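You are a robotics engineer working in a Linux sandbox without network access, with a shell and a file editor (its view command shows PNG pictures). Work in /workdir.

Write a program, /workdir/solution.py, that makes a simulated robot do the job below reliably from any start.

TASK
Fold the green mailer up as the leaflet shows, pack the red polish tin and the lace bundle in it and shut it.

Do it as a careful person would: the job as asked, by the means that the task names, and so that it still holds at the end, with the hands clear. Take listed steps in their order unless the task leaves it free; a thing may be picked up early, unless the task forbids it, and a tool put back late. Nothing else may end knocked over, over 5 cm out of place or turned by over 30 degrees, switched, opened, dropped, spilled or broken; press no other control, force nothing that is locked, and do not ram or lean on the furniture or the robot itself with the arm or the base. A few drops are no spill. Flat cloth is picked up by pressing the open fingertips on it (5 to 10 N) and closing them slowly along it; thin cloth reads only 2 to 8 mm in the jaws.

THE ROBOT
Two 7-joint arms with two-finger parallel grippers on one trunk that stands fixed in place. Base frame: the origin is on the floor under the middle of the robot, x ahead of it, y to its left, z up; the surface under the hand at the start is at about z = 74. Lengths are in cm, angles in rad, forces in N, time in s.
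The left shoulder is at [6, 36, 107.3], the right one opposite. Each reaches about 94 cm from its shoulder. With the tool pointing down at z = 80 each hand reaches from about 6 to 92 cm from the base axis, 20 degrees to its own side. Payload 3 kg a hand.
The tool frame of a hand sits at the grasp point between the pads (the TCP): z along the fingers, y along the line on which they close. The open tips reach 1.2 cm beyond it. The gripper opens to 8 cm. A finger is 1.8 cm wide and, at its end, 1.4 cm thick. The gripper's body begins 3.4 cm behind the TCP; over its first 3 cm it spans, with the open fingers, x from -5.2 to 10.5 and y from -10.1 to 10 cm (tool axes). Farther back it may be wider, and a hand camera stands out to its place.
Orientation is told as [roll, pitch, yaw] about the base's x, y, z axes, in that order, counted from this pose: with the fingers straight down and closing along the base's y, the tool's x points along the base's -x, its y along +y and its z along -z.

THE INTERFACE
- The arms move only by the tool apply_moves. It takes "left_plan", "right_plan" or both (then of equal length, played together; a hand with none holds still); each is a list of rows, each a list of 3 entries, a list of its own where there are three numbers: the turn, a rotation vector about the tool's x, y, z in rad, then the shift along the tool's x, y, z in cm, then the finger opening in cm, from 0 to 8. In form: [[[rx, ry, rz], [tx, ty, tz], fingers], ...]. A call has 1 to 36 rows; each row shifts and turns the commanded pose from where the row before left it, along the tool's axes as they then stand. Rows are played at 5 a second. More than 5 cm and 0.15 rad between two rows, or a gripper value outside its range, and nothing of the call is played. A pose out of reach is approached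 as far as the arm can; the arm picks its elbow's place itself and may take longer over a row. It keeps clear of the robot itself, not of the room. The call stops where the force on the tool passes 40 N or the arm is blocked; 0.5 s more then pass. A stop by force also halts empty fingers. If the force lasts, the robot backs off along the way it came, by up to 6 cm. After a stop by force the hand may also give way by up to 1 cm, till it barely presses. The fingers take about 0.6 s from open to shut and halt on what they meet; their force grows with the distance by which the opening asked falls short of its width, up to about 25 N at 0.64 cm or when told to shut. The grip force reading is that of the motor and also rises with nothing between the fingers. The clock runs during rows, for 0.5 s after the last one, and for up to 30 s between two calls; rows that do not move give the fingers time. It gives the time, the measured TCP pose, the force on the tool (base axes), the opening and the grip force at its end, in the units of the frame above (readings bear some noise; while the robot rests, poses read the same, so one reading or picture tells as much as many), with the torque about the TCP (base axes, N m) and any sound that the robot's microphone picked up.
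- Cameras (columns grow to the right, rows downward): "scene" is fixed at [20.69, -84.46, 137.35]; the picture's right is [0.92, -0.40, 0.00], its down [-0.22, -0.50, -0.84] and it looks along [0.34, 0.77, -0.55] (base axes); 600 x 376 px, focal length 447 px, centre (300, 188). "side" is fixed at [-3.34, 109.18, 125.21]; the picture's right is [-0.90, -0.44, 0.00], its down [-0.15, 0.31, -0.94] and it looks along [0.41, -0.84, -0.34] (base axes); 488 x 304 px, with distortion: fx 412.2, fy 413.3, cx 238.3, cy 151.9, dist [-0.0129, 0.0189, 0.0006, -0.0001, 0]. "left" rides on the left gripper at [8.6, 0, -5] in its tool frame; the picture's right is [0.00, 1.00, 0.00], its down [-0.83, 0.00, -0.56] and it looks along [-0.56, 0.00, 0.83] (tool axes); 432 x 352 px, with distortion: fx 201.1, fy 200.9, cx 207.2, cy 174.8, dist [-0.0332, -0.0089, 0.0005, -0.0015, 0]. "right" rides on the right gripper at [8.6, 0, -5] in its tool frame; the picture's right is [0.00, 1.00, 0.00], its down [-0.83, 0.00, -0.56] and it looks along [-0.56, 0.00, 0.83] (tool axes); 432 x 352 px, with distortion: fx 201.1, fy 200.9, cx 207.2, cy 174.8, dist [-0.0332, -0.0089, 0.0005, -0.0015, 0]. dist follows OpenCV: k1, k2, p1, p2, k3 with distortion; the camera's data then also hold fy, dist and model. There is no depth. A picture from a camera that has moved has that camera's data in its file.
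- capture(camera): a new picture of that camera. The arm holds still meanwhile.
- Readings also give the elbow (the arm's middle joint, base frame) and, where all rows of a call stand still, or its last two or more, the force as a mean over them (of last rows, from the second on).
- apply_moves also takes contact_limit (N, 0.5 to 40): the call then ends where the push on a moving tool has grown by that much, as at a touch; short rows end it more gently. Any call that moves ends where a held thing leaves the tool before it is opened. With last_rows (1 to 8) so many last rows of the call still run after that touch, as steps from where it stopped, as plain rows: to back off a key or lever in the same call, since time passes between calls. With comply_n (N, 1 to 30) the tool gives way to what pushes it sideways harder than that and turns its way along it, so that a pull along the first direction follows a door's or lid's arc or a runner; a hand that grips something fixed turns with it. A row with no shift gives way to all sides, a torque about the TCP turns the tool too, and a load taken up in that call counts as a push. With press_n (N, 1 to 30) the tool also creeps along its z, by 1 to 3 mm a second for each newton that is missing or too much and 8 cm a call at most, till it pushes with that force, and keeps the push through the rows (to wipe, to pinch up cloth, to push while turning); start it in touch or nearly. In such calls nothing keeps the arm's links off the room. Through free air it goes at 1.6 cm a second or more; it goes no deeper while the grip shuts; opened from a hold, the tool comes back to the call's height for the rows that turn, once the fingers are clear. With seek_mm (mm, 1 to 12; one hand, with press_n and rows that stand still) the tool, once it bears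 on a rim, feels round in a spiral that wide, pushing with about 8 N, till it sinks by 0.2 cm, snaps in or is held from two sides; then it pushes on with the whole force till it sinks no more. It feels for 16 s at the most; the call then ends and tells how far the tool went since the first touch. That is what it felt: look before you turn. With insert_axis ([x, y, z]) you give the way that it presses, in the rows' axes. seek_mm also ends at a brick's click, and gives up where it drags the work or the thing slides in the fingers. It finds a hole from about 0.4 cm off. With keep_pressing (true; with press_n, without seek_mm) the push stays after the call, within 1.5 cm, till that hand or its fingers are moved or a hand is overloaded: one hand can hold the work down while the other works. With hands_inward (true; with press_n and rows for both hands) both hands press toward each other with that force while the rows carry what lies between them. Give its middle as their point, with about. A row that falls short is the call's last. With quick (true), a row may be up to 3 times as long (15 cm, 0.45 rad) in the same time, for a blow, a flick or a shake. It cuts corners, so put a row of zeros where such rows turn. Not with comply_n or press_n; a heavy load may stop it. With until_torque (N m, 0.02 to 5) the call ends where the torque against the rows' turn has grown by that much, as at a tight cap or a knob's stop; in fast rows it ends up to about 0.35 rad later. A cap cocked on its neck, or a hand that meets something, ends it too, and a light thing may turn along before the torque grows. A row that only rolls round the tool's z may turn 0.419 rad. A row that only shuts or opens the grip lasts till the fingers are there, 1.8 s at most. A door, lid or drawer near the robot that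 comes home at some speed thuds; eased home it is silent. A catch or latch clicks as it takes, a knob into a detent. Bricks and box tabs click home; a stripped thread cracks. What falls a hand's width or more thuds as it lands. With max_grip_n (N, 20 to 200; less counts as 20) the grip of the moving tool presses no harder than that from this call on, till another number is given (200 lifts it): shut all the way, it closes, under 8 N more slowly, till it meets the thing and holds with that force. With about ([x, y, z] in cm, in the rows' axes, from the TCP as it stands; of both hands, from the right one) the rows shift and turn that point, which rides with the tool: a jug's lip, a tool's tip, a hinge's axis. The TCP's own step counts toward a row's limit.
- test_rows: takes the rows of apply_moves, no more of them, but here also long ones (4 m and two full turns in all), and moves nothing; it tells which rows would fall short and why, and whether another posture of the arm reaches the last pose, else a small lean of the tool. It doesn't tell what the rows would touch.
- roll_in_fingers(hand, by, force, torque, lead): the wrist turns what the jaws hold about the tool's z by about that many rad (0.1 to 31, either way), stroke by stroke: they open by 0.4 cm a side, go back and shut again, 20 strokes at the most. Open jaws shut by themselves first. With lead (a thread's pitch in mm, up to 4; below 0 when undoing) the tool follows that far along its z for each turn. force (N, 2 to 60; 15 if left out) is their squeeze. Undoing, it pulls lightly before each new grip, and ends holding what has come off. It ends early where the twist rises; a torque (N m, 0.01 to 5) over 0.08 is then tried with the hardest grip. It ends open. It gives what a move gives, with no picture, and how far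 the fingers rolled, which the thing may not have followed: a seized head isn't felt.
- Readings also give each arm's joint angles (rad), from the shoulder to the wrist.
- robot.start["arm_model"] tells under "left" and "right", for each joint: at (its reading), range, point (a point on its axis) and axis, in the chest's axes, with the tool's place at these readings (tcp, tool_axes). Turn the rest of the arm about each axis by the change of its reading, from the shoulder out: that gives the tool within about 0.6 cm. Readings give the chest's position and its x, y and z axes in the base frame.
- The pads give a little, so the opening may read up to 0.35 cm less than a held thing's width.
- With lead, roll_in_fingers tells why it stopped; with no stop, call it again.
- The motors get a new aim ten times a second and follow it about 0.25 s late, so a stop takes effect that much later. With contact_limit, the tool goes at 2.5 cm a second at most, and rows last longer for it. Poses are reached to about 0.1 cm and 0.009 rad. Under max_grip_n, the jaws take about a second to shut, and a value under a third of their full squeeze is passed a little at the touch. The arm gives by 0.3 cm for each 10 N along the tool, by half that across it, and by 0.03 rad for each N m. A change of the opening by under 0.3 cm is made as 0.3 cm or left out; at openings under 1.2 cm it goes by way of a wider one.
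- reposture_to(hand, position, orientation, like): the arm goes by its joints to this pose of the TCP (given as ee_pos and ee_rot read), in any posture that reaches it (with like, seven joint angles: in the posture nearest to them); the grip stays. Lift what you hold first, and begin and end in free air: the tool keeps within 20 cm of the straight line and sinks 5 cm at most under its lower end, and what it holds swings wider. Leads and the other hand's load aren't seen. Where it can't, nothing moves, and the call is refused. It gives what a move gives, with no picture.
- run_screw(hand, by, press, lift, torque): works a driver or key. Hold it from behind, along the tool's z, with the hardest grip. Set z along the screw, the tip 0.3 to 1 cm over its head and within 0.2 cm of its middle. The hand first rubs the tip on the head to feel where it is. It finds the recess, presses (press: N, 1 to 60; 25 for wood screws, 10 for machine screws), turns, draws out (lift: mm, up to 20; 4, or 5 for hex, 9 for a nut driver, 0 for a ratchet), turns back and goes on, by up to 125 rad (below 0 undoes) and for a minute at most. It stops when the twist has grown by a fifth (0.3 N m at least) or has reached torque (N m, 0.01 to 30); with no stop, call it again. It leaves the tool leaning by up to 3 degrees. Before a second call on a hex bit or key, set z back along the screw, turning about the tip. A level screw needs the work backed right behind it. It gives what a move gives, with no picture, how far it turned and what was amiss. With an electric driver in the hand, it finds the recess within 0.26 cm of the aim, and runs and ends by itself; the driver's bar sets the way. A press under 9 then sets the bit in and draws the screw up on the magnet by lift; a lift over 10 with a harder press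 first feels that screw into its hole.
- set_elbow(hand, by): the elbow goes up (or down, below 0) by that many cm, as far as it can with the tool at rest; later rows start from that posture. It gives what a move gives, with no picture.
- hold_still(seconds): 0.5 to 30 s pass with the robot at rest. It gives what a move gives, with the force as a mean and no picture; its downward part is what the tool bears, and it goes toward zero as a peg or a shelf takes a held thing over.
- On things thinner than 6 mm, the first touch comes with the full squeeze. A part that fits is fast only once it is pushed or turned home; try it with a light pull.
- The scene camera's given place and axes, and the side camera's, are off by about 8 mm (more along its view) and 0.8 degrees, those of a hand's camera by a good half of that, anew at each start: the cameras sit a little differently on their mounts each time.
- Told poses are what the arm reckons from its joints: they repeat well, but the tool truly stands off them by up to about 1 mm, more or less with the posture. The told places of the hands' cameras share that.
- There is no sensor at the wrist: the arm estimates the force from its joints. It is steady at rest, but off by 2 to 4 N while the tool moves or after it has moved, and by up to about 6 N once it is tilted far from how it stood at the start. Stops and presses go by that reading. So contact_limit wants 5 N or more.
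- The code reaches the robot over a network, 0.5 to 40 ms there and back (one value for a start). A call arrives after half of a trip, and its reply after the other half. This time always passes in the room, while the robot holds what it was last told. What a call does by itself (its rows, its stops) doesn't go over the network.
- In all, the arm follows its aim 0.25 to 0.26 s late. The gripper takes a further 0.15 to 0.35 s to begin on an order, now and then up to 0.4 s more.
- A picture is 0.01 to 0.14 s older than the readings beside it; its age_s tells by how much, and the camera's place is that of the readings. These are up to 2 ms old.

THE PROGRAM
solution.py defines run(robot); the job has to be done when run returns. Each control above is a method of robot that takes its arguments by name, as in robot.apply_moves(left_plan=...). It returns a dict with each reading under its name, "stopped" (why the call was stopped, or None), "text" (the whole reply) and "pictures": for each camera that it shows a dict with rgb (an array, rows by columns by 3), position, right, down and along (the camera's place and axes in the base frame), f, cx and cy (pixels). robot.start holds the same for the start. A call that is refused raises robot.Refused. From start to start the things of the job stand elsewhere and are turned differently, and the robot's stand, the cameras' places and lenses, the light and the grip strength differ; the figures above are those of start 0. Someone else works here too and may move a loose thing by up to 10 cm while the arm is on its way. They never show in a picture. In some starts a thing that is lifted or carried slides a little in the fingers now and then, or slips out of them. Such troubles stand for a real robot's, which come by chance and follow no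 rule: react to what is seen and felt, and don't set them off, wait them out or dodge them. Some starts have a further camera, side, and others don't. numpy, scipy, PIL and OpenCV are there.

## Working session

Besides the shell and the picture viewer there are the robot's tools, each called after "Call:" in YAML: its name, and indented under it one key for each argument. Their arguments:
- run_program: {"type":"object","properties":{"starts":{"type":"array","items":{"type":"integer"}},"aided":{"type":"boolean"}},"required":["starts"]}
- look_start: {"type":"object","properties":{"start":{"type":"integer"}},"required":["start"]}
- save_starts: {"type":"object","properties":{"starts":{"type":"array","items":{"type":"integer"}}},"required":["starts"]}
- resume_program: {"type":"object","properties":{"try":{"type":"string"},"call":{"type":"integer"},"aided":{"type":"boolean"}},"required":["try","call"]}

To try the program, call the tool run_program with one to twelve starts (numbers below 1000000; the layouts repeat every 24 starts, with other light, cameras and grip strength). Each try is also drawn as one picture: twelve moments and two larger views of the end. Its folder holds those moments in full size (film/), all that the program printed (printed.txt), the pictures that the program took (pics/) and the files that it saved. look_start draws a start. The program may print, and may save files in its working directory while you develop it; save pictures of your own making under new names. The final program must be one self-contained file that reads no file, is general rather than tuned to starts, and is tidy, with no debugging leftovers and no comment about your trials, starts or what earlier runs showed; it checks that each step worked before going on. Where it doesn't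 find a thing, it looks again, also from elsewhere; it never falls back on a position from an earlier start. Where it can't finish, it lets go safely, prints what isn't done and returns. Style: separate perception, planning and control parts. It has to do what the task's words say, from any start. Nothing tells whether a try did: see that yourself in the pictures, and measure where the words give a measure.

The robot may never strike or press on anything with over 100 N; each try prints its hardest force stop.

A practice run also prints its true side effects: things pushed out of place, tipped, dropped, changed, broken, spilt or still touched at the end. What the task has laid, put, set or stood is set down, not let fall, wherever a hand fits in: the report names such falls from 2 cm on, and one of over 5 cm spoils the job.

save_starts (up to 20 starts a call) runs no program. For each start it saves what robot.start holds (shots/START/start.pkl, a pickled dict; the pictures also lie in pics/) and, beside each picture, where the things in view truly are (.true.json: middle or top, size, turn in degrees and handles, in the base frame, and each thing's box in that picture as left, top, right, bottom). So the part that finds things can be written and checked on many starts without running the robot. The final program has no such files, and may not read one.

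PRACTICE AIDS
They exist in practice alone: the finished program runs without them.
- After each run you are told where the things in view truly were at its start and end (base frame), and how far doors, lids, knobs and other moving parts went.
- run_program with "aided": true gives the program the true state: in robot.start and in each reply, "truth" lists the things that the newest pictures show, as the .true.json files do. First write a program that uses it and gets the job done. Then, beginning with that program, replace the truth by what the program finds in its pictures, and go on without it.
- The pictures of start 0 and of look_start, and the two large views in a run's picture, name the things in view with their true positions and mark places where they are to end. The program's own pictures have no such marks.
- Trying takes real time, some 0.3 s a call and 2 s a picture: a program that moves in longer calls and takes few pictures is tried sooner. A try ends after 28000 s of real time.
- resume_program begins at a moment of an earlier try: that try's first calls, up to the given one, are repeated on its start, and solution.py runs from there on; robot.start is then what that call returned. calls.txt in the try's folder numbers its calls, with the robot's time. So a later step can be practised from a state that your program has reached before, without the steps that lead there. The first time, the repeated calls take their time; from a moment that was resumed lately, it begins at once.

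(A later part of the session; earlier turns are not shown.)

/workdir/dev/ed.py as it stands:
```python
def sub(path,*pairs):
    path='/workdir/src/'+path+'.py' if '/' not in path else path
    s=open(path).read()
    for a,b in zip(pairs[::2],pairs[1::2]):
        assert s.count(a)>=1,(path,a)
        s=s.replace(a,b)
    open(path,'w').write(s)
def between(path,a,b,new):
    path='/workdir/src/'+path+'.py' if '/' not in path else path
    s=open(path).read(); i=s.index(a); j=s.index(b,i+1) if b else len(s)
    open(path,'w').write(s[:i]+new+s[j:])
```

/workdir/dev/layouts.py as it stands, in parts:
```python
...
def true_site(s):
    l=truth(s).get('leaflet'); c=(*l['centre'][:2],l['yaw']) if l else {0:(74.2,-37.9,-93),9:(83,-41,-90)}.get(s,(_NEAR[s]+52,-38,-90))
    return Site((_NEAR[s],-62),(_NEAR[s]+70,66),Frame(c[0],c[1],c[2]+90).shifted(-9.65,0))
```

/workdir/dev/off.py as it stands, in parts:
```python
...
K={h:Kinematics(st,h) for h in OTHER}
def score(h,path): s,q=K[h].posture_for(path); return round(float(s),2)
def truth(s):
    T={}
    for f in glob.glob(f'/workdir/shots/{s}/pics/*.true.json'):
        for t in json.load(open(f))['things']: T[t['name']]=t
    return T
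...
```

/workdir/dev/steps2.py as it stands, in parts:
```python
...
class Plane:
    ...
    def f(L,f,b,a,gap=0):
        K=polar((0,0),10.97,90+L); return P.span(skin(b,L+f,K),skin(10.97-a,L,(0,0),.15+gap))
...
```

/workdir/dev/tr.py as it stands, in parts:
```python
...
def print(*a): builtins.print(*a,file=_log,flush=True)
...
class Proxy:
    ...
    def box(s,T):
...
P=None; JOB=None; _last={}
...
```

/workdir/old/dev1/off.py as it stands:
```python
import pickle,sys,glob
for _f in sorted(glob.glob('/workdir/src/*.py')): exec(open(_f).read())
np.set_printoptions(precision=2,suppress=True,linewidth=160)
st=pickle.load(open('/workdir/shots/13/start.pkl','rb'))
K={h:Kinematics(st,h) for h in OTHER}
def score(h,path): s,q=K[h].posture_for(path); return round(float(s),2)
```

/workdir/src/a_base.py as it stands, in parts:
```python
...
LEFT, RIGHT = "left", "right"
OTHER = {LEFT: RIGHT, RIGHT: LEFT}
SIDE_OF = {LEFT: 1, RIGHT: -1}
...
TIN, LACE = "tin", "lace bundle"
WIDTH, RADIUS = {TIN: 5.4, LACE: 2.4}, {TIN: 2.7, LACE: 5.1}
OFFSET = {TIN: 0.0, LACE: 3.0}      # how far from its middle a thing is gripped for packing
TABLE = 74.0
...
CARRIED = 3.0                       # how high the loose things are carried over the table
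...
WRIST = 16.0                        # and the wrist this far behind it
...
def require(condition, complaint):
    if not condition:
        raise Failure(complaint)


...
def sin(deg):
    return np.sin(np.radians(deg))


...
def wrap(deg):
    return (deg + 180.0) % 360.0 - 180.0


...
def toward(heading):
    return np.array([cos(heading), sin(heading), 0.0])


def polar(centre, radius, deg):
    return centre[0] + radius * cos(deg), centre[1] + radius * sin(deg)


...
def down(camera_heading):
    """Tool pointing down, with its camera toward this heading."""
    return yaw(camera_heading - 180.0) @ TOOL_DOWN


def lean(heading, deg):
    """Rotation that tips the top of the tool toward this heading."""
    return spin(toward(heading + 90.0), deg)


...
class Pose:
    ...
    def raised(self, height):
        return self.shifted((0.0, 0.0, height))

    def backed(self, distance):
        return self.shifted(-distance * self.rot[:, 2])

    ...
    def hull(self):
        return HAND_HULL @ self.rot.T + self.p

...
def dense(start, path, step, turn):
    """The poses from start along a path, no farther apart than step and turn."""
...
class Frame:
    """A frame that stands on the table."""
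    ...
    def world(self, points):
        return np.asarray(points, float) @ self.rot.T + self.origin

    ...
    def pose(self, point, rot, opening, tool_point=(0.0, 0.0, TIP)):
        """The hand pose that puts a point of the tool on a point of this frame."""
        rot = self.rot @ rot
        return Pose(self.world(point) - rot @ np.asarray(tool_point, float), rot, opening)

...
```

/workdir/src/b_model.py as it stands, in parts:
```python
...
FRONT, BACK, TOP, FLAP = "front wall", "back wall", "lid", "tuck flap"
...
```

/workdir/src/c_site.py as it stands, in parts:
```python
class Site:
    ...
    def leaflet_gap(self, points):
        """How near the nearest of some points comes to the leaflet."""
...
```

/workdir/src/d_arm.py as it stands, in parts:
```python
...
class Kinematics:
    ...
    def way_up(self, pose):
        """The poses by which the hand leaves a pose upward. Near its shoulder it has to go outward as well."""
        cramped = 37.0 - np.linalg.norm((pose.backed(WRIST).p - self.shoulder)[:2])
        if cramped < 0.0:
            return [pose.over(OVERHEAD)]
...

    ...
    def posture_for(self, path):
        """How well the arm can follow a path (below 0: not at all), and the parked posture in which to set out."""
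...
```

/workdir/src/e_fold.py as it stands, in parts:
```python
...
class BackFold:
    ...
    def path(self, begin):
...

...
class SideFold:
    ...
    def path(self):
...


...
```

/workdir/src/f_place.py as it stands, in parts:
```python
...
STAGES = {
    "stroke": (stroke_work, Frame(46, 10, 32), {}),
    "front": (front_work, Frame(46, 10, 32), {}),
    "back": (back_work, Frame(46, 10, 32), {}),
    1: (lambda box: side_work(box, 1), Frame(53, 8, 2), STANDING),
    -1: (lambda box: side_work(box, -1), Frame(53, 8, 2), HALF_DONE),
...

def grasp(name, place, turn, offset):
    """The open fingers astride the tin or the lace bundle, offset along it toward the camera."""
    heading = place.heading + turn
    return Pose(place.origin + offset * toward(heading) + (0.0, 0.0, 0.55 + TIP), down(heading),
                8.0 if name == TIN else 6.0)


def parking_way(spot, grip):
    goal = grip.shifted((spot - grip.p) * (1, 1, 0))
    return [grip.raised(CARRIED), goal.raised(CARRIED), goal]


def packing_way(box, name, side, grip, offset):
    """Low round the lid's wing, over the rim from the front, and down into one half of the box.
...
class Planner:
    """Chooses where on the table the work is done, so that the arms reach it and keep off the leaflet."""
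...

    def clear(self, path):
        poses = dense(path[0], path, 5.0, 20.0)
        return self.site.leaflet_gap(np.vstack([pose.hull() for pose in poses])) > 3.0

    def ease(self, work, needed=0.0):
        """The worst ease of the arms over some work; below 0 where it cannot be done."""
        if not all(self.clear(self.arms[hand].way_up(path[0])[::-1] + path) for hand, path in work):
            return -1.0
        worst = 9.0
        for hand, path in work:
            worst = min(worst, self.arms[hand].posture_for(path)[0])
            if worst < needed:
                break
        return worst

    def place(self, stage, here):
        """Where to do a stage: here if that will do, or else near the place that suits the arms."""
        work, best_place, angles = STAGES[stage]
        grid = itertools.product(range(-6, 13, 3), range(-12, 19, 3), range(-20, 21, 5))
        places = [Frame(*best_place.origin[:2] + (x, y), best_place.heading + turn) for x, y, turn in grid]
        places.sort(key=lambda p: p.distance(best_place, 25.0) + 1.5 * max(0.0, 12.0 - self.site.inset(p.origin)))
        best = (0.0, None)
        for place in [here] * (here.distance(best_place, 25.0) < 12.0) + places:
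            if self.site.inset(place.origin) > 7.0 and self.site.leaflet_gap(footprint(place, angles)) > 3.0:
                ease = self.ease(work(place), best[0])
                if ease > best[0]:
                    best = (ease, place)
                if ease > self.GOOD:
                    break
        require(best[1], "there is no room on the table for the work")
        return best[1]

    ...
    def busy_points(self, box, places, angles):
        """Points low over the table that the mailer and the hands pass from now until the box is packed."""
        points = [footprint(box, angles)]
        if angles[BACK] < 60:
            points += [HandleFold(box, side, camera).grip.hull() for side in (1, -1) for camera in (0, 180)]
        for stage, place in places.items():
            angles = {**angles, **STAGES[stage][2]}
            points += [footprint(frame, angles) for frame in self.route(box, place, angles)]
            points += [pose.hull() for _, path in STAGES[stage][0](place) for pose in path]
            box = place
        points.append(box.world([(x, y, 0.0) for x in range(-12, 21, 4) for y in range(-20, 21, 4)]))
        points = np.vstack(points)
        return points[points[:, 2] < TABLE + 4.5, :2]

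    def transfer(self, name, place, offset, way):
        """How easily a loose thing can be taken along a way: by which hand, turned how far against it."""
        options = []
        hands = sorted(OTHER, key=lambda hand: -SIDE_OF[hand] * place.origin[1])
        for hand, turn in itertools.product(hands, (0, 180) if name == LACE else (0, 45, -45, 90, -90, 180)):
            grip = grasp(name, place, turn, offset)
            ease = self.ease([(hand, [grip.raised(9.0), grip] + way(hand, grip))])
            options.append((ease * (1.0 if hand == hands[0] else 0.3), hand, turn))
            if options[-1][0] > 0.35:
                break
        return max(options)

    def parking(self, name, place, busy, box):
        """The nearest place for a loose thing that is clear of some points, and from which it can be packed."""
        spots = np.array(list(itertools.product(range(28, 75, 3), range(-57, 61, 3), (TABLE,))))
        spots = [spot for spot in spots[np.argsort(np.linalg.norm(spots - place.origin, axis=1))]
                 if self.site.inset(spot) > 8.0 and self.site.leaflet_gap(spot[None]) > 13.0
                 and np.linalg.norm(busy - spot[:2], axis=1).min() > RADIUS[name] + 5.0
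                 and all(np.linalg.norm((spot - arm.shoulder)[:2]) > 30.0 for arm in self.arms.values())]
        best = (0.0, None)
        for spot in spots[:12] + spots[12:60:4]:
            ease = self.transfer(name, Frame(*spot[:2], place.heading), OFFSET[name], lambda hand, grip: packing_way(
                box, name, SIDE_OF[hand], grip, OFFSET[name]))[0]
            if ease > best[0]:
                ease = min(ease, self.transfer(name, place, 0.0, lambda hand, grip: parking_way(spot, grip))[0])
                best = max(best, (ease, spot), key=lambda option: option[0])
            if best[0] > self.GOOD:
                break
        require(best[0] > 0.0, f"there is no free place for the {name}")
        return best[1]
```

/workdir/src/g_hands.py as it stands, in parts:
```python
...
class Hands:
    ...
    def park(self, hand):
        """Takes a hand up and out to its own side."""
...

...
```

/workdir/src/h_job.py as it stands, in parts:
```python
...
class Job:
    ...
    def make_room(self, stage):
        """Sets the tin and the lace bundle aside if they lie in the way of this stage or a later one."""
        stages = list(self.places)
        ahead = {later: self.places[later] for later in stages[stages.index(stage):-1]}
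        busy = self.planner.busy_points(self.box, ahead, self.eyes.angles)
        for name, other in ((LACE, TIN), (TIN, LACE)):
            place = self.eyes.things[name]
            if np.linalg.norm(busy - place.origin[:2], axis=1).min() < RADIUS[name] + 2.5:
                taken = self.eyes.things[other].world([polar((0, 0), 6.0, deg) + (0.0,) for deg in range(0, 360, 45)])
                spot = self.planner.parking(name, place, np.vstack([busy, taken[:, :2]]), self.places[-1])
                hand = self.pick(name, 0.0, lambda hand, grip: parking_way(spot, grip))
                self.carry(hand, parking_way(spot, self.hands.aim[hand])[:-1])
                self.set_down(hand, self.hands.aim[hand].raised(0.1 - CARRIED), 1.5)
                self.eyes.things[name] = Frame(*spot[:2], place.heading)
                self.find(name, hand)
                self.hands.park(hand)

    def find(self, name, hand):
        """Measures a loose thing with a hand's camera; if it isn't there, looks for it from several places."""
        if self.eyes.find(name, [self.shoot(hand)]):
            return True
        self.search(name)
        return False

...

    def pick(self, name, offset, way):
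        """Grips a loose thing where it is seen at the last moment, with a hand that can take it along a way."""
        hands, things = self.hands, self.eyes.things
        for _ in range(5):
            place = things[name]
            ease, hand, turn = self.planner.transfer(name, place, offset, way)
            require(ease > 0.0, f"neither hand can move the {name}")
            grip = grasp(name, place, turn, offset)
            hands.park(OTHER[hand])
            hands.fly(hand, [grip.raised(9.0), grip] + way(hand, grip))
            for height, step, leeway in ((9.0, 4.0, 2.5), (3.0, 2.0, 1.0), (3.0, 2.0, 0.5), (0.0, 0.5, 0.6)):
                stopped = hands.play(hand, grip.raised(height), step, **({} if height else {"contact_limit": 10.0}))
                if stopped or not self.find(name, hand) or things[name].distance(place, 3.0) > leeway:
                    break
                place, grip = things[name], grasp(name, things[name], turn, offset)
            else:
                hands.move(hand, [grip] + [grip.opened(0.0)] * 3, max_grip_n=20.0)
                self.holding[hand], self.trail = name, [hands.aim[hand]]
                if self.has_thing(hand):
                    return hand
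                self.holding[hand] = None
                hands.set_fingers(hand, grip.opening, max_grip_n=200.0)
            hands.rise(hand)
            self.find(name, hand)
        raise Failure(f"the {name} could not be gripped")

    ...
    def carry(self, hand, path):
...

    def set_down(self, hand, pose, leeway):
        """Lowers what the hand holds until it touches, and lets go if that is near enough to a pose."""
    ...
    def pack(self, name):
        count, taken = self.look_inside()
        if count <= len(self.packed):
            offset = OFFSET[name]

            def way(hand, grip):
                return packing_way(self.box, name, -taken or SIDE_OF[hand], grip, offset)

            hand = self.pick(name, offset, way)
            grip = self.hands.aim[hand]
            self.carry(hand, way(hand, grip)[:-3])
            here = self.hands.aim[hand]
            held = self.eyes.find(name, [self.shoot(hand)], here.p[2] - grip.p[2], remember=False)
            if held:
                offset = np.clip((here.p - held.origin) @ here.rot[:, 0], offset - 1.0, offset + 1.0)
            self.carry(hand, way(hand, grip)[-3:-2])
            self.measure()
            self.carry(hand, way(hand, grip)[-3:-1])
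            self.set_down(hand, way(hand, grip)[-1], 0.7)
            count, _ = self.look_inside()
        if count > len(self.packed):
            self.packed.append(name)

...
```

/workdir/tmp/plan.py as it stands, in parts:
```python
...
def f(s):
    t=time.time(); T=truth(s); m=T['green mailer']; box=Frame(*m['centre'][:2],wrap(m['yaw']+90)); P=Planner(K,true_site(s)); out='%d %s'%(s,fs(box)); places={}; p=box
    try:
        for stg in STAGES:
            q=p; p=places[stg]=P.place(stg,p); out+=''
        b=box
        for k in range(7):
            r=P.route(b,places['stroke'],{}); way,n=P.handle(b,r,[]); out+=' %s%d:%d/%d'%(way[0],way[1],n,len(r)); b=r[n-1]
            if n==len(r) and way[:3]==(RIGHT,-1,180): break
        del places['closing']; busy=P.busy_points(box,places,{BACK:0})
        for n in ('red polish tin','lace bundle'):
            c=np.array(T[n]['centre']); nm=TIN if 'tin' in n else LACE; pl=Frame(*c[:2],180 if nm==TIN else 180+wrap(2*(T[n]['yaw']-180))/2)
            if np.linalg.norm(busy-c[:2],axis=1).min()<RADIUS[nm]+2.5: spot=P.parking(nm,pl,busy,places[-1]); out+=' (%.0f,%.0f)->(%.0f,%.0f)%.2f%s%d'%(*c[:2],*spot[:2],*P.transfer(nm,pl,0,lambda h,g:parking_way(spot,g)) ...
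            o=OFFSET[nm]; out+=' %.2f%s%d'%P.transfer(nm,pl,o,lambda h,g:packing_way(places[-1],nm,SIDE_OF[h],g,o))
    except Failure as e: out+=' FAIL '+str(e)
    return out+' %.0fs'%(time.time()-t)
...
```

```bash
cd /workdir && cat dev/layouts.py dev/off.py dev/mk.sh dev/last.sh dev/pic.py dev/ed.py; export OMP_NUM_THREADS=1; cat > tmp/l.py <<'E'
exec(open('/workdir/dev/off.py').read()); exec(open('/workdir/dev/layouts.py').read())
fs=lambda f:'(%.0f,%.0f,%.0f)'%(*f.origin[:2],f.heading)
for s in range(24):
    T=truth(s); m=T['green mailer']; S=true_site(s)
    print(s,'box',fs(Frame(*m['centre'][:2],wrap(m['yaw']+90))),'tin',np.round(T['red polish tin']['centre'][:2]),'lace',np.round(T['lace bundle']['centre'][:2]),round(T['lace bundle']['yaw']),'leaf',fs(S.leaflet),'x',S.low[0],S.high[0])
E
python tmp/l.py
```

```text
_NEAR=[26,21,23.5,20,42,27.5,32.5,21.5,21,26.5,23.5,36.5,27.5,30,37.5,37.5,21,26,26,25,35,27.5,36,25]
def true_site(s):
    l=truth(s).get('leaflet'); c=(*l['centre'][:2],l['yaw']) if l else {0:(74.2,-37.9,-93),9:(83,-41,-90)}.get(s,(_NEAR[s]+52,-38,-90))
    return Site((_NEAR[s],-62),(_NEAR[s]+70,66),Frame(c[0],c[1],c[2]+90).shifted(-9.65,0))
import pickle,sys,glob,time,json
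for _f in sorted(glob.glob('/workdir/src/*.py')): exec(open(_f).read())
np.set_printoptions(precision=2,suppress=True,linewidth=160)
st=pickle.load(open('/workdir/shots/13/start.pkl','rb'))
K={h:Kinematics(st,h) for h in OTHER}
def score(h,path): s,q=K[h].posture_for(path); return round(float(s),2)
def truth(s):
    T={}
    for f in glob.glob(f'/workdir/shots/{s}/pics/*.true.json'):
        for t in json.load(open(f))['things']: T[t['name']]=t
    return T
def loadpic(path,cam,opening=8.0):
    d=json.load(open(path.replace('.png','.json'))); d['rgb']=cv2.imread(path)[...,::-1].copy()
    for k in ('position','right','down','along'): d[k]=np.array(d[k])
    p=Picture(d,cam,opening); p.bgr=cv2.undistort(cv2.imread(path),p.lens,np.array(d.get('dist',np.zeros(5)))); p.name=path.split('/')[-1][:-4]; return p
def draw(p,plates=None,sight=None,k=2,tint=True):
    im=(255*(p.bgr/255.)**.7).astype(np.uint8)
    if tint: im[~p.free]=im[~p.free]//2+(60,0,0)
    im=cv2.resize(im,None,fx=k,fy=k,interpolation=cv2.INTER_CUBIC)
    if plates is not None:
        ax,pos=p.place()
        for pl in plates:
            f=pl[0] if (pl[0,0]-pl[1,0])@(pl[0,0]-pos)<0 else pl[1]
            if ((f-pos)@ax)[:,2].min()>.5: cv2.polylines(im,[np.round(((p.pixels(f)+.5)*k-.5)*8).astype(np.int32)],True,(0,255,255),1,cv2.LINE_AA,3)
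    if sight is not None:
        px=sight.rays@p.lens.T; px=px[:,:2]/px[:,2:]; m=sight.misfit(plates)
        for i,(q,e) in enumerate(zip(px,m)):
            if abs(e)>.3 or i<sight.counts[0]: cv2.circle(im,tuple(np.round((q+.5)*k-.5).astype(int).tolist()),1,(0,0,255) if abs(e)>.3 else (255,255,255),-1)
    cv2.putText(im,p.name,(3,14),0,.5,(0,255,255)); return im
def sheet(ims,n=3,out='/workdir/tmp/a.png'):
    ims=list(ims); ims+=[ims[0]*0]*(-len(ims)%n); cv2.imwrite(out,np.vstack([np.hstack(ims[i:i+n]) for i in range(0,len(ims),n)]))
def rundir(r): return sorted(glob.glob('/workdir/runs/%s*'%r))[-1]
def picmap(d):
    """call number -> picture file"""
    caps=[int(l.split()[0]) for l in open(d+'/calls.txt') if 'capture' in l]
    fs=sorted((f for f in glob.glob(d+'/pics/*.png') if not f.split('/')[-1].startswith('000_')),key=lambda f:int(f.split('/')[-1].split('_')[0]))
    return dict(zip(caps[::-1],fs[::-1]))
def replay(d,r,M=None):
    """Eyes and pictures as they were for a record"""
    M=M or picmap(d); E=Eyes(None)
    for h,(m,w) in r['cams'].items(): E.cameras[h].mount,E.cameras[h].wood=m,w
    E.box=Frame(*r['box']); E.angles=dict(r['angles']); E.moved=set(r['moved']); E.site=Site(*r['site'][:2],Frame(*r['site'][2]))
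    P=[loadpic(M[n],E.cameras[h],o) for n,h,o in r['pics']]
    for p,t in zip(P,r['pics']): p.name='%d %s'%t[:2]
    return E,P
def records(d): return pickle.load(open(d+'/rec.pkl','rb'))
#!/bin/bash
# solution.py = src parts + dev files named as args + test read from stdin
cd /workdir; F=""; for f in "$@"; do F="$F dev/$f.py"; done; cat src/*.py $F - > solution.py; python3 -m py_compile solution.py
#!/bin/bash
for d in $(ls -d /workdir/runs/* | tail -${1:-1}); do echo $d calls $(tail -1 $d/calls.txt | cut -d' ' -f1); tail -5 $d/printed.txt; f=$(find $d -name log.txt); [ -n "$f" ] && cat $f; done
# pic.py RUN call... -> tmp/a.png
exec(open('/workdir/dev/off.py').read())
d=rundir(sys.argv[1]); M=picmap(d); ims=[]
for a in sys.argv[2:]:
    f=M[min(M,key=lambda n:abs(n-int(a)))] if a[0]!='f' else sorted(glob.glob(d+'/film/*.png'))[int(a[1:])]
    im=cv2.resize(cv2.imread(f),(490,400) if a[0]!='f' else (490,400)); im=(255*(im/255.)**.7).astype(np.uint8); cv2.putText(im,a+' '+f.split('_')[-1][:-4],(3,14),0,.5,(0,255,255)); ims.append(im)
sheet(ims,min(3,len(ims)))
def sub(path,*pairs):
    path='/workdir/src/'+path+'.py' if '/' not in path else path
    s=open(path).read()
    for a,b in zip(pairs[::2],pairs[1::2]):
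        assert s.count(a)>=1,(path,a)
        s=s.replace(a,b)
    open(path,'w').write(s)
def between(path,a,b,new):
    path='/workdir/src/'+path+'.py' if '/' not in path else path
    s=open(path).read(); i=s.index(a); j=s.index(b,i+1) if b else len(s)
    open(path,'w').write(s[:i]+new+s[j:])
0 box (45,11,18) tin [52. 38.] lace [63. -5.] -134 leaf (65,-37,-3) x 26.0 96.0
1 box (36,15,-11) tin [46. 45.] lace [ 31. -28.] -114 leaf (63,-38,0) x 21.0 91.0
2 box (38,-9,20) tin [40. 20.] lace [ 43. -40.] -10 leaf (63,-33,-19) x 23.5 93.5
3 box (49,1,-15) tin [37. 31.] lace [ 40. -38.] 166 leaf (67,-38,1) x 20.0 90.0
4 box (59,7,21) tin [70. 38.] lace [ 57. -30.] -106 leaf (84,-28,-10) x 42.0 112.0
5 box (41,-3,-26) tin [61. 14.] lace [ 44. -32.] 168 leaf (70,-38,0) x 27.5 97.5
6 box (60,6,-17) tin [39. 32.] lace [ 63. -25.] -164 leaf (75,-38,0) x 32.5 102.5
7 box (51,-6,-16) tin [33. 31.] lace [ 31. -24.] -19 leaf (63,-45,-16) x 21.5 91.5
8 box (36,13,1) tin [55. 34.] lace [ 46. -27.] -149 leaf (63,-36,2) x 21.0 91.0
9 box (57,-2,-71) tin [36. 28.] lace [ 46. -35.] -51 leaf (73,-41,0) x 26.5 96.5
10 box (41,-2,7) tin [48. 31.] lace [ 47. -34.] 84 leaf (60,-42,-2) x 23.5 93.5
11 box (63,10,-95) tin [47. 39.] lace [ 64. -34.] 172 leaf (77,-21,-6) x 36.5 106.5
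12 box (41,-6,-33) tin [50. 28.] lace [ 41. -34.] 159 leaf (70,-38,0) x 27.5 97.5
13 box (51,9,7) tin [58. 38.] lace [ 46. -25.] -71 leaf (75,-35,13) x 30.0 100.0
14 box (52,14,-18) tin [44. 38.] lace [ 59. -28.] -2 leaf (80,-38,0) x 37.5 107.5
15 box (61,-3,42) tin [55. 27.] lace [ 56. -27.] -2 leaf (78,-40,-4) x 37.5 107.5
16 box (45,4,-15) tin [39. 31.] lace [ 30. -28.] -136 leaf (57,-41,18) x 21.0 91.0
17 box (58,5,66) tin [36. 23.] lace [ 62. -20.] -25 leaf (71,-40,4) x 26.0 96.0
18 box (44,-13,-8) tin [66.  6.] lace [ 37. -41.] 150 leaf (68,-38,0) x 26.0 96.0
19 box (45,-11,121) tin [44. 28.] lace [ 54. -34.] -28 leaf (70,-42,-18) x 25.0 95.0
20 box (52,-9,119) tin [66. 26.] lace [ 56. -31.] 176 leaf (77,-38,0) x 35.0 105.0
21 box (55,10,153) tin [62. 41.] lace [ 36. -35.] 18 leaf (65,-37,9) x 27.5 97.5
22 box (54,1,7) tin [65. 25.] lace [ 53. -37.] -75 leaf (78,-38,0) x 36.0 106.0
23 box (45,2,115) tin [39. 41.] lace [ 41. -28.] -73 leaf (67,-38,0) x 25.0 95.0
```

```bash
cd /workdir && export OMP_NUM_THREADS=1; cat > tmp/l.py <<'E'
exec(open('/workdir/dev/off.py').read()); exec(open('/workdir/dev/layouts.py').read())
fs=lambda f:'(%.0f,%.0f,%.0f)'%(*f.origin[:2],f.heading)
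for s in (0,16,1):
    T=truth(s); m=T['green mailer']; box=Frame(*m['centre'][:2],wrap(m['yaw']+90)); P=Planner(K,true_site(s)); places={}; p=box
    for stg in STAGES: p=places[stg]=P.place(stg,p)
    print(s,[fs(p) for p in places.values()])
    del places['closing']; busy=P.busy_points(box,places,{BACK:0})
    c=np.array(T['lace bundle']['centre']); pl=Frame(*c[:2],180+wrap(2*(T['lace bundle']['yaw']-180))/2)
    for y in range(-9,-58,-6):
        row=''
        for x in range(28,56,4):
            spot=np.array([x,y,TABLE]); d=np.linalg.norm(busy-spot[:2],axis=1).min()
            e=[]
            for turn in (0,180):
                g=grasp(LACE,Frame(x,y,pl.heading),turn,3.0); path=[g.raised(9),g]+packing_way(places[-1],LACE,-1,g,3.0)
                e.append('%5.2f/%5.2f'%(P.ease([(RIGHT,path[:2])]),P.ease([(RIGHT,path)])))
            row+=' |%2d %s'%(d,max(e,key=lambda t:(float(t[6:]),float(t[:5]))))
        print(y,row)
E
python tmp/l.py
```

```text
0 ['(45,11,18)', '(46,13,37)', '(46,13,37)', '(53,8,2)', '(50,8,7)', '(53,26,2)']
-9  | 9  0.43/ 0.43 | 6  0.46/ 0.51 | 3  0.44/ 0.42 | 0  0.59/ 0.54 | 0  0.76/ 0.69 | 0  0.69/ 0.65 | 0  0.49/ 0.44
-15  |12  0.30/ 0.30 | 8  0.40/ 0.40 | 4  0.48/ 0.48 | 1  0.43/ 0.43 | 2  0.60/ 0.52 | 0  0.78/ 0.70 | 0  0.45/ 0.63
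-21  |14 -0.03/-0.03 |11  0.30/ 0.30 | 8  0.40/ 0.40 | 7  0.47/ 0.46 | 6  0.48/ 0.37 | 2  0.67/ 0.57 | 1  0.75/ 0.74
-27  |18  0.27/-0.01 |16  0.39/-0.01 |14  0.35/ 0.35 |11  0.45/ 0.45 | 7  0.46/ 0.46 | 3  0.59/ 0.47 | 2  0.79/ 0.68
-33  |23 -0.04/-0.04 |20 -0.03/-0.03 |16  0.32/ 0.29 |13  0.44/ 0.44 |10  0.50/ 0.50 | 8  0.56/ 0.41 | 8  0.77/ 0.63
-39  |26 -0.00/-0.00 |23 -0.02/-0.02 |20  0.34/ 0.29 |17  0.45/ 0.45 |15  0.48/ 0.48 |14  0.58/ 0.41 |14  0.78/ 0.64
-45  |30 -0.03/-0.03 |27  0.27/ 0.12 |25  0.39/ 0.39 |22  0.48/ 0.48 |21  0.45/ 0.41 |20  0.64/ 0.45 |20  0.77/ 0.68
-51  |34  0.26/-0.01 |32  0.37/ 0.27 |30  0.46/ 0.46 |28  0.51/ 0.50 |27  0.55/ 0.32 |26  0.74/ 0.55 |26  0.69/ 0.69
-57  |39  0.30/ 0.29 |37  0.48/ 0.45 |35  0.54/ 0.52 |34  0.53/ 0.33 |33  0.70/ 0.47 |32  0.74/ 0.69 |32  0.47/ 0.54
16 ['(46,13,52)', '(40,19,32)', '(40,19,32)', '(53,8,2)', '(53,26,-8)', '(53,26,2)']
-9  | 3  0.43/ 0.43 | 1  0.46/ 0.42 | 0  0.44/ 0.36 | 0  0.59/ 0.36 | 0  0.76/ 0.45 | 0  0.56/-0.04 | 0 -1.00/-1.00
-15  | 6  0.30/ 0.29 | 2  0.39/ 0.39 | 0  0.48/ 0.44 | 0  0.43/ 0.37 | 1 -1.00/-1.00 | 0 -1.00/-1.00 | 0 -1.00/-1.00
-21  | 7 -0.03/-0.03 | 4  0.30/ 0.22 | 3  0.40/ 0.40 | 2  0.47/ 0.43 | 1  0.48/ 0.35 | 2 -1.00/-1.00 | 4 -1.00/-1.00
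-27  | 7 -0.01/-0.01 | 4  0.39/-0.03 | 3  0.34/ 0.30 | 1  0.45/ 0.44 | 5  0.46/ 0.39 | 8 -1.00/-1.00 |10 -1.00/-1.00
-33  |11 -0.05/-0.05 | 9 -0.03/-0.03 | 8  0.32/ 0.19 | 7  0.43/ 0.43 | 9  0.51/ 0.41 |11  0.56/ 0.32 |14 -1.00/-1.00
-39  |16 -0.07/-0.07 |15 -0.03/-0.03 |14  0.33/ 0.19 |13  0.44/ 0.44 |14  0.49/ 0.41 |16  0.57/ 0.31 |18 -1.00/-1.00
-45  |21 -0.04/-0.04 |20  0.27/-0.00 |19  0.38/ 0.28 |19  0.48/ 0.43 |20  0.44/ 0.38 |21  0.63/ 0.30 |23  0.77/ 0.44
-51  |27  0.30/-0.01 |26  0.36/ 0.02 |25  0.46/ 0.44 |25  0.51/ 0.42 |26  0.55/ 0.30 |27  0.73/ 0.36 |28  0.70/ 0.44
-57  |33  0.29/-0.00 |32  0.45/ 0.38 |31  0.55/ 0.44 |31  0.53/ 0.30 |32  0.69/ 0.31 |32  0.74/ 0.44 |34  0.47/ 0.41
1 ['(46,13,32)', '(43,13,37)', '(43,13,37)', '(53,8,2)', '(50,5,-3)', '(53,26,2)']
-9  | 2  0.44/ 0.44 | 1  0.46/ 0.51 | 0  0.45/ 0.40 | 0  0.61/ 0.57 | 0  0.77/ 0.60 | 0  0.68/ 0.57 | 0  0.50/ 0.32
-15  | 1  0.31/ 0.31 | 0  0.41/ 0.41 | 1  0.49/ 0.48 | 1  0.43/ 0.36 | 0  0.62/ 0.56 | 0  0.79/ 0.60 | 0  0.47/ 0.51
-21  | 7  0.36/-0.04 | 6  0.31/ 0.31 | 6  0.42/ 0.42 | 5  0.52/ 0.52 | 2  0.50/ 0.39 | 0  0.70/ 0.60 | 2  0.72/ 0.59
-27  |13  0.25/-0.02 |12  0.37/-0.02 | 9  0.37/ 0.37 | 5  0.47/ 0.47 | 1  0.44/ 0.40 | 1  0.63/ 0.52 | 2  0.77/ 0.60
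-33  |18 -0.01/-0.01 |14  0.32/-0.06 |10  0.35/ 0.35 | 7  0.46/ 0.46 | 5  0.47/ 0.45 | 5  0.60/ 0.46 | 5  0.79/ 0.60
-39  |20 -0.03/-0.03 |17  0.29/-0.02 |14  0.36/ 0.35 |12  0.47/ 0.47 |11  0.45/ 0.42 |11  0.62/ 0.46 |11  0.77/ 0.60
-45  |24 -0.06/-0.06 |21  0.30/ 0.13 |19  0.42/ 0.42 |18  0.48/ 0.46 |17  0.49/ 0.34 |17  0.69/ 0.52 |17  0.73/ 0.59
-51  |29  0.30/-0.01 |27  0.40/ 0.36 |25  0.49/ 0.47 |24  0.46/ 0.43 |23  0.60/ 0.36 |23  0.79/ 0.60 |23  0.46/ 0.58
-57  |34  0.34/ 0.34 |32  0.51/ 0.42 |31  0.49/ 0.46 |30  0.58/ 0.27 |29  0.75/ 0.55 |29  0.70/ 0.59 |29  0.50/ 0.44
```

```bash
cd /workdir && export OMP_NUM_THREADS=1; cat > tmp/l.py <<'E'
exec(open('/workdir/dev/off.py').read()); exec(open('/workdir/dev/layouts.py').read())
for s,spots in ((0,[(40,-33),(37,-27),(43,-39)]),(16,[(37,-39),(40,-45)]),(1,[(40,-39)]),(7,[(40,-39)])):
    T=truth(s); P=Planner(K,true_site(s))
    c=np.array(T['lace bundle']['centre']); pl=Frame(*c[:2],180+wrap(2*(T['lace bundle']['yaw']-180))/2)
    for spot in spots:
      for hand in OTHER:
        for turn in (0,180):
            g=grasp(LACE,pl,turn,0.0); path=[g.raised(9),g]+parking_way(np.array([*spot,TABLE]),g)
            print(s,spot,hand,round(pl.heading+turn),[P.clear(K[hand].way_up(path[0])[::-1]+path[:k]) for k in (2,5)],score(hand,path[:2]),score(hand,path))
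E
python tmp/l.py
```

```text
0 (40, -33) left 226 [False, False] 0.52 -0.0
0 (40, -33) left 406 [False, False] 0.58 0.04
0 (40, -33) right 226 [False, False] 0.73 0.43
0 (40, -33) right 406 [False, False] 0.72 0.44
0 (37, -27) left 226 [False, False] 0.52 -0.03
0 (37, -27) left 406 [False, False] 0.58 0.27
0 (37, -27) right 226 [False, False] 0.73 0.43
0 (37, -27) right 406 [False, False] 0.72 0.44
0 (43, -39) left 226 [False, False] 0.52 -0.02
0 (43, -39) left 406 [False, False] 0.58 -0.02
0 (43, -39) right 226 [False, False] 0.73 0.45
0 (43, -39) right 406 [False, False] 0.72 0.46
16 (37, -39) left 224 [True, True] -0.0 -0.0
16 (37, -39) left 404 [True, True] 0.21 -0.0
16 (37, -39) right 224 [True, True] -0.03 -0.03
16 (37, -39) right 404 [True, True] -0.02 -0.02
16 (40, -45) left 224 [True, True] -0.0 -0.0
16 (40, -45) left 404 [True, True] 0.21 -0.0
16 (40, -45) right 224 [True, True] -0.03 -0.03
16 (40, -45) right 404 [True, True] -0.02 -0.02
1 (40, -39) left 246 [True, True] -0.02 -0.02
1 (40, -39) left 426 [True, True] 0.22 -0.02
1 (40, -39) right 246 [True, True] 0.27 0.27
1 (40, -39) right 426 [True, True] 0.27 0.27
7 (40, -39) left 161 [True, True] 0.34 -0.01
7 (40, -39) left 341 [True, True] 0.34 -0.01
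7 (40, -39) right 161 [True, True] 0.33 0.33
7 (40, -39) right 341 [True, True] 0.33 0.33
```

```bash
cd /workdir && export OMP_NUM_THREADS=1; python - <<'E'
exec(open('dev/ed.py').read())
between('f_place','def grasp(','def parking_way','''def grasp(name, place, turn, offset, tilt=0.0):
    """The open fingers astride a loose thing, offset along it toward the camera and leaning away from that."""
    heading = place.heading + turn
    return place.pose(offset * toward(turn) + (0.0, 0.0, 0.55 + sin(tilt)), lean(turn, -tilt) @ down(turn),
                      8.0 if name == TIN else 6.0)


''')
sub('f_place','''    heading = place.heading + turn
    return place.pose(''','''    return place.pose(''')
between('f_place','    def clear(self, path)','    def place(self','''    def ease(self, work, needed=0.0):
        """The worst ease of the arms over some work, less near the leaflet; below 0 where it cannot be done."""
        paths = [self.arms[hand].way_up(path[0])[::-1] + path for hand, path in work]
        hulls = [pose.hull() for path in paths for pose in dense(path[0], path, 5.0, 20.0)]
        worst = 0.125 * (self.site.leaflet_gap(np.vstack(hulls)) - 1.0)
        for hand, path in work:
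            if worst < needed:
                break
            worst = min(worst, self.arms[hand].posture_for(path)[0])
        return worst

''')
between('f_place','    def transfer(self','    def parking(','''    def transfer(self, name, place, way, packing):
        """How easily a loose thing can be taken along a way, by which hand and with which grasp."""
        hands = [hand for hand in OTHER if SIDE_OF[hand] * place.origin[1] > -12.0]
        hands.sort(key=lambda hand: -SIDE_OF[hand] * place.origin[1])
        turns = (0, 180) if name == LACE else (0, 45, -45, 90, -90, 180)
        best = (0.0, None, None)
        for tilt, hand, turn in itertools.product((0,) if packing else (0, 22), hands, turns):
            style = (turn, OFFSET[name] * packing, tilt)
            grip = grasp(name, place, *style)
            ease = self.ease([(hand, [grip.raised(9.0), grip] + way(hand, grip))], best[0])
            if ease > best[0]:
                best = (ease, hand, style)
            if ease > self.GOOD:
                break
        return best

''')
between('f_place','            ease = self.transfer(name, Frame(*spot','                best = max(best','''            ease = self.transfer(name, Frame(*spot[:2], place.heading), lambda hand, grip: packing_way(
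                box, name, SIDE_OF[hand], grip, OFFSET[name]), True)[0]
            if ease > best[0]:
                ease = min(ease, self.transfer(name, place, lambda hand, grip: parking_way(spot, grip), False)[0])
''')
between('h_job','        for name, other in ((LACE, TIN), (TIN, LACE)):','    def find(self, name, hand)','''        for name in (LACE, TIN):
            if np.linalg.norm(busy - self.eyes.things[name].origin[:2], axis=1).min() < RADIUS[name] + 2.5:
                self.set_aside(name, busy, self.places[-1])

    def set_aside(self, name, busy, box):
        """Moves a loose thing clear of some points, to where it can be packed into a box at this place."""
        things = self.eyes.things
        others = [things[other].world([(*polar((0, 0), 6.0, deg), 0.0) for deg in range(0, 360, 45)])[:, :2]
                  for other in things if other != name and other not in self.packed]
        spot = self.planner.parking(name, things[name], np.vstack([busy] + others), box)
        hand = self.pick(name, lambda hand, grip: parking_way(spot, grip), False)
        self.carry(hand, parking_way(spot, self.hands.aim[hand])[:-1])
        self.set_down(hand, self.hands.aim[hand].raised(0.1 - CARRIED), 1.5)
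        things[name] = Frame(*spot[:2], things[name].heading)
        self.find(name, hand)
        self.hands.park(hand)

''')
sub('h_job','def pick(self, name, offset, way):','def pick(self, name, way, packing):',
'''            ease, hand, turn = self.planner.transfer(name, place, offset, way)
            require(ease > 0.0, f"neither hand can move the {name}")
            grip = grasp(name, place, turn, offset)''','''            _, hand, style = self.planner.transfer(name, place, way, packing)
            require(hand, f"neither hand can move the {name}")
            grip = grasp(name, place, *style)''',
'grasp(name, things[name], turn, offset)','grasp(name, things[name], *style)',
'''            hand = self.pick(name, offset, way)
''','''            if self.planner.transfer(name, self.eyes.things[name], way, True)[0] < 0.1:
                self.set_aside(name, surroundings(self.box)[:, :2], self.box)
            hand = self.pick(name, way, True)
''')
sub('f_place','''        points.append(box.world([(x, y, 0.0) for x in range(-12, 21, 4) for y in range(-20, 21, 4)]))
        points = np.vstack(points)''','''        points = np.vstack(points + [surroundings(box)])''',
'''def grasp(name''','''def surroundings(box):
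    """Points of the table around the folded box, where a hand has no room to pick a thing up."""
    return box.world([(x, y, 0.0) for x in range(-12, 21, 4) for y in range(-20, 21, 4)])


def grasp(name''')
sub('/workdir/tmp/plan.py',"(%.0f,%.0f)%.2f%s%d'","(%.0f,%.0f)%.2f%s%s'","*P.transfer(nm,pl,0,lambda h,g:parking_way(spot,g))","*P.transfer(nm,pl,lambda h,g:parking_way(spot,g),False)","' %.2f%s%d'%P.transfer(nm,pl,o,lambda h,g:packing_way(places[-1],nm,SIDE_OF[h],g,o))","' %.2f%s'%P.transfer(nm,pl,lambda h,g:packing_way(places[-1],nm,SIDE_OF[h],g,o),True)[:2]")
E
time python tmp/plan.py
```

```text
0 (45,11,18) R-1:10/10 (52,38)->(46,48)0.71L(0,0.0,0) 0.45L (63,-5)->(40,-24)0.26R(0,0.0,22) 0.47R 33s
1 (36,15,-11) R-1:10/10 (46,45)->(49,51)0.59L(0,0.0,0) 0.59L 0.00None 28s
2 (38,-9,20) R-1:10/10 (40,20)->(40,42)0.46L(0,0.0,0) 0.51L (43,-40)->(37,-45)0.42R(0,0.0,0) 0.32R 20s
3 (49,1,-15) R-1:10/10 (37,31)->(37,45)0.42L(0,0.0,0) 0.45L 0.41R 22s
4 (59,7,21) R-1:10/10 (70,38)->(70,42)0.75L(0,0.0,0) 0.55L (57,-30)->(58,-36)0.52R(0,0.0,0) 0.45R 7s
5 (41,-3,-26) R-1:10/10 (61,14)->(67,39)0.68L(0,0.0,0) 0.45L 0.49R 12s
6 (60,6,-17) R-1:10/10 (39,32)->(43,48)0.48L(0,0.0,0) 0.37L (63,-25)->(58,-36)0.59R(0,0.0,0) 0.48R 8s
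7 (51,-6,-16) R-1:10/10 (33,31)->(37,42)0.30L(0,0.0,0) 0.43L 0.26R 5s
8 (36,13,1) R-1:10/10 (55,34)->(64,45)0.47L(0,0.0,0) 0.49L (46,-27)->(46,-36)0.62R(0,0.0,0) 0.37R 29s
9 (57,-2,-71) R-1:14/20 R-1:10/10 R-1:10/10 (36,28)->(37,42)0.41L(0,0.0,0) 0.43L 0.41R 11s
10 (41,-2,7) R-1:10/10 (48,31)->(40,45)0.59L(0,0.0,0) 0.52L (47,-34)->(40,-42)0.48R(0,0.0,0) 0.45R 23s
11 (63,10,-95) R-1:14/20 L1:20/20 R-1:10/10 (47,39)->(46,48)0.61L(0,0.0,0) 0.54L 0.58R 10s
12 (41,-6,-33) R-1:10/10 (50,28)->(40,42)0.57L(0,0.0,0) 0.51L 0.44R 11s
13 (51,9,7) R-1:10/10 (58,38)->(61,42)0.54L(0,0.0,0) 0.38L (46,-25)->(43,-30)0.65R(180,0.0,0) 0.45R 8s
14 (52,14,-18) R-1:10/10 R-1:10/10 (44,38)->(46,48)0.44L(0,0.0,0) 0.54L (59,-28)->(64,-33)0.57R(0,0.0,0) 0.58R 7s
15 (61,-3,42) L1:10/10 R-1:10/10 (55,27)->(61,42)0.49L(0,0.0,0) 0.38L (56,-27)->(55,-36)0.47R(0,0.0,0) 0.68R 6s
16 (45,4,-15) L1:10/10 R-1:10/10 (39,31)->(40,48)0.47L(0,0.0,0) 0.46L FAIL there is no free place for the lace bundle 42s
17 (58,5,66) L1:10/10 R-1:10/10 (36,23)->(37,42)0.46L(0,0.0,0) 0.43L (62,-20)->(55,-36)0.41R(0,0.0,0) 0.68R 12s
18 (44,-13,-8) R-1:20/20 (66,6)->(67,39)0.66L(0,0.0,0) 0.49L (37,-41)->(52,-45)0.42R(0,0.0,0) 0.60R 23s
19 (45,-11,121) L-1:1/10 R1:7/10 R-1:10/10 (44,28)->(40,42)0.51L(0,0.0,0) 0.51L 0.63R 9s
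20 (52,-9,119) R1:7/10 R-1:10/10 (66,26)->(67,39)0.70L(0,0.0,0) 0.45L (56,-31)->(55,-36)0.47R(0,0.0,0) 0.68R 7s
21 (55,10,153) R1:7/10 L1:1/10 L1:1/10 L1:10/10 R-1:10/10 (62,41)->(61,48)0.62L(0,0.0,0) 0.47L 0.47R 34s
22 (54,1,7) R-1:10/10 (65,25)->(64,39)0.66L(0,0.0,0) 0.41L 0.25R 5s
23 (45,2,115) R1:7/10 R-1:10/10 0.44L 0.55R 25s
real	3m18.433s
user	6m33.515s
sys	0m0.072s
```

```bash
cd /workdir && export OMP_NUM_THREADS=1; cat > tmp/l.py <<'E'
exec(open('/workdir/dev/off.py').read()); exec(open('/workdir/dev/layouts.py').read())
print(K[RIGHT].limits, K[RIGHT].shoulder)
for s,spots in ((16,[(37,-39),(43,-45)]),(1,[(40,-39)])):
    T=truth(s); P=Planner(K,true_site(s))
    c=np.array(T['lace bundle']['centre']); pl=Frame(*c[:2],180+wrap(2*(T['lace bundle']['yaw']-180))/2)
    for spot in spots:
      hand=RIGHT
      for tilt in (0,22,-15):
        for turn in (0,180):
            g=grasp(LACE,pl,turn,0.0,tilt); path=[g.raised(9),g]+parking_way(np.array([*spot,TABLE]),g)
            print(s,spot,tilt,round(pl.heading+turn),g.backed(WRIST).p,[p.backed(WRIST).p for p in K[hand].way_up(path[0])],score(hand,path[1:2]),score(hand,path[:2]),score(hand,path[1:]),score(hand,path))
E
python tmp/l.py
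```

```text
[[-2.86  2.86]
 [-1.73  1.73]
 [-2.86  2.86]
 [ 0.1   3.04]
 [-2.86  2.86]
 [-0.58  3.12]
 [-3.65  2.08]] [  6.01 -35.99 107.31]
16 (37, -39) 0 224 [ 30.   -27.7   91.75] [array([ 30. , -27.7, 102.2]), array([ 43.78, -29.81, 119.  ])] -0.03 -0.03 -0.03 -0.03
16 (37, -39) 0 404 [ 30.   -27.7   91.75] [array([ 30. , -27.7, 102.2]), array([ 43.78, -29.81, 119.  ])] -0.02 -0.02 -0.02 -0.02
16 (37, -39) 22 224 [ 34.63 -23.22  90.87] [array([ 34.63, -23.22, 101.28]), array([ 40.32, -26.94, 118.08])] 0.5 0.48 0.46 0.48
16 (37, -39) 22 404 [ 25.37 -32.18  90.87] [array([ 25.37, -32.18, 101.28]), array([ 45.97, -29.89, 118.08])] -0.03 -0.01 -0.03 -0.01
16 (37, -39) -15 224 [ 26.8  -30.79  90.91] [array([ 26.8 , -30.79, 101.85]), array([ 45.47, -29.98, 118.65])] -0.01 -0.04 -0.02 -0.04
16 (37, -39) -15 404 [ 33.2  -24.61  90.91] [array([ 33.2 , -24.61, 101.85]), array([ 41.41, -28.36, 118.65])] 0.47 0.41 0.44 0.41
16 (43, -45) 0 224 [ 30.   -27.7   91.75] [array([ 30. , -27.7, 102.2]), array([ 43.78, -29.81, 119.  ])] -0.03 -0.03 -0.03 -0.03
16 (43, -45) 0 404 [ 30.   -27.7   91.75] [array([ 30. , -27.7, 102.2]), array([ 43.78, -29.81, 119.  ])] -0.02 -0.02 -0.02 -0.02
16 (43, -45) 22 224 [ 34.63 -23.22  90.87] [array([ 34.63, -23.22, 101.28]), array([ 40.32, -26.94, 118.08])] 0.5 0.48 0.46 0.48
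16 (43, -45) 22 404 [ 25.37 -32.18  90.87] [array([ 25.37, -32.18, 101.28]), array([ 45.97, -29.89, 118.08])] -0.03 -0.01 -0.03 -0.01
16 (43, -45) -15 224 [ 26.8  -30.79  90.91] [array([ 26.8 , -30.79, 101.85]), array([ 45.47, -29.98, 118.65])] -0.01 -0.04 -0.03 -0.04
16 (43, -45) -15 404 [ 33.2  -24.61  90.91] [array([ 33.2 , -24.61, 101.85]), array([ 41.41, -28.36, 118.65])] 0.47 0.41 0.44 0.41
1 (40, -39) 0 246 [ 31.   -27.7   91.75] [array([ 31. , -27.7, 102.2]), array([ 43.64, -29.78, 119.  ])] 0.27 0.27 0.27 0.27
1 (40, -39) 0 426 [ 31.   -27.7   91.75] [array([ 31. , -27.7, 102.2]), array([ 43.64, -29.78, 119.  ])] 0.27 0.27 0.27 0.27
1 (40, -39) 22 246 [ 33.62 -21.81  90.87] [array([ 33.62, -21.81, 101.28]), array([ 39.43, -25.99, 118.08])] 0.51 0.46 0.46 0.46
1 (40, -39) 22 426 [ 28.38 -33.59  90.87] [array([ 28.38, -33.59, 101.28]), array([ 45.39, -29.92, 118.08])] -0.03 -0.03 -0.03 -0.03
1 (40, -39) -15 246 [ 29.19 -31.77  90.91] [array([ 29.19, -31.77, 101.85]), array([ 45.22, -29.98, 118.65])] -0.03 -0.02 -0.03 -0.02
1 (40, -39) -15 426 [ 32.81 -23.63  90.91] [array([ 32.81, -23.63, 101.85]), array([ 40.78, -27.79, 118.65])] 0.47 0.4 0.42 0.4
```

```bash
cd /workdir && export OMP_NUM_THREADS=1; cat > tmp/l.py <<'E'
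exec(open('/workdir/dev/off.py').read()); exec(open('/workdir/dev/layouts.py').read())
fs=lambda f:'(%.0f,%.0f,%.0f)'%(*f.origin[:2],f.heading)
s=16
T=truth(s); m=T['green mailer']; box=Frame(*m['centre'][:2],wrap(m['yaw']+90)); P=Planner(K,true_site(s)); places={}; p=box
for stg in STAGES: p=places[stg]=P.place(stg,p)
print(s,[fs(p) for p in places.values()])
del places['closing']; busy=P.busy_points(box,places,{BACK:0})
c=np.array(T['lace bundle']['centre']); pl=Frame(*c[:2],180+wrap(2*(T['lace bundle']['yaw']-180))/2)
tr=P.transfer
def t(name,place,way,packing):
    r=tr(name,place,way,packing); print(fs(place),packing,r); return r
P.transfer=t
print(P.parking(LACE,pl,busy,places[-1]))
E
python tmp/l.py
```

```text
16 ['(46,13,52)', '(40,19,32)', '(40,19,32)', '(53,8,2)', '(65,17,22)', '(53,26,2)']
(37,-36,224) True (0.0, None, None)
(37,-39,224) True (0.0, None, None)
(40,-39,224) True (0.0, None, None)
(37,-42,224) True (0.0, None, None)
(40,-42,224) True (0.0, None, None)
(37,-45,224) True (0.0, None, None)
(40,-45,224) True (0.0, None, None)
(34,-48,224) True (0.0, None, None)
(37,-48,224) True (0.0, None, None)
(40,-48,224) True (0.0, None, None)
(34,-51,224) True (0.0, None, None)
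(43,-48,224) True (0.0, None, None)
(37,-51,224) True (0.0, None, None)
(40,51,224) True (np.float64(0.4996633977971632), 'left', (0, 3.0, 0))
(30,-28,224) False (0.0, None, None)
(37,54,224) True (np.float64(0.4665406759784605), 'left', (0, 3.0, 0))
(30,-28,224) False (0.0, None, None)
(46,54,224) True (np.float64(0.4992676486904333), 'left', (0, 3.0, 0))
(30,-28,224) False (0.0, None, None)
(52,54,224) True (np.float64(0.7133569591825699), 'left', (0, 3.0, 0))
(30,-28,224) False (0.0, None, None)
(40,57,224) True (np.float64(0.3581663415330327), 'left', (0, 3.0, 0))
(30,-28,224) False (0.0, None, None)
(58,54,224) True (np.float64(0.5140063119454602), 'left', (0, 3.0, 0))
(30,-28,224) False (0.0, None, None)
(55,57,224) True (np.float64(0.4932295142030856), 'left', (0, 3.0, 0))
(30,-28,224) False (0.0, None, None)
(61,57,224) True (np.float64(0.5614163504376418), 'left', (0, 3.0, 0))
(30,-28,224) False (0.0, None, None)
(67,57,224) True (np.float64(0.6183456942377185), 'left', (0, 3.0, 0))
(30,-28,224) False (0.0, None, None)Traceback (most recent call last):
  File "/workdir/tmp/l.py", line 13, in <module>
    print(P.parking(LACE,pl,busy,places[-1]))
          ~~~~~~~~~^^^^^^^^^^^^^^^^^^^^^^^^^
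  File "<string>", line 223, in parking
  File "<string>", line 47, in require
Failure: there is no free place for the lace bundle
```

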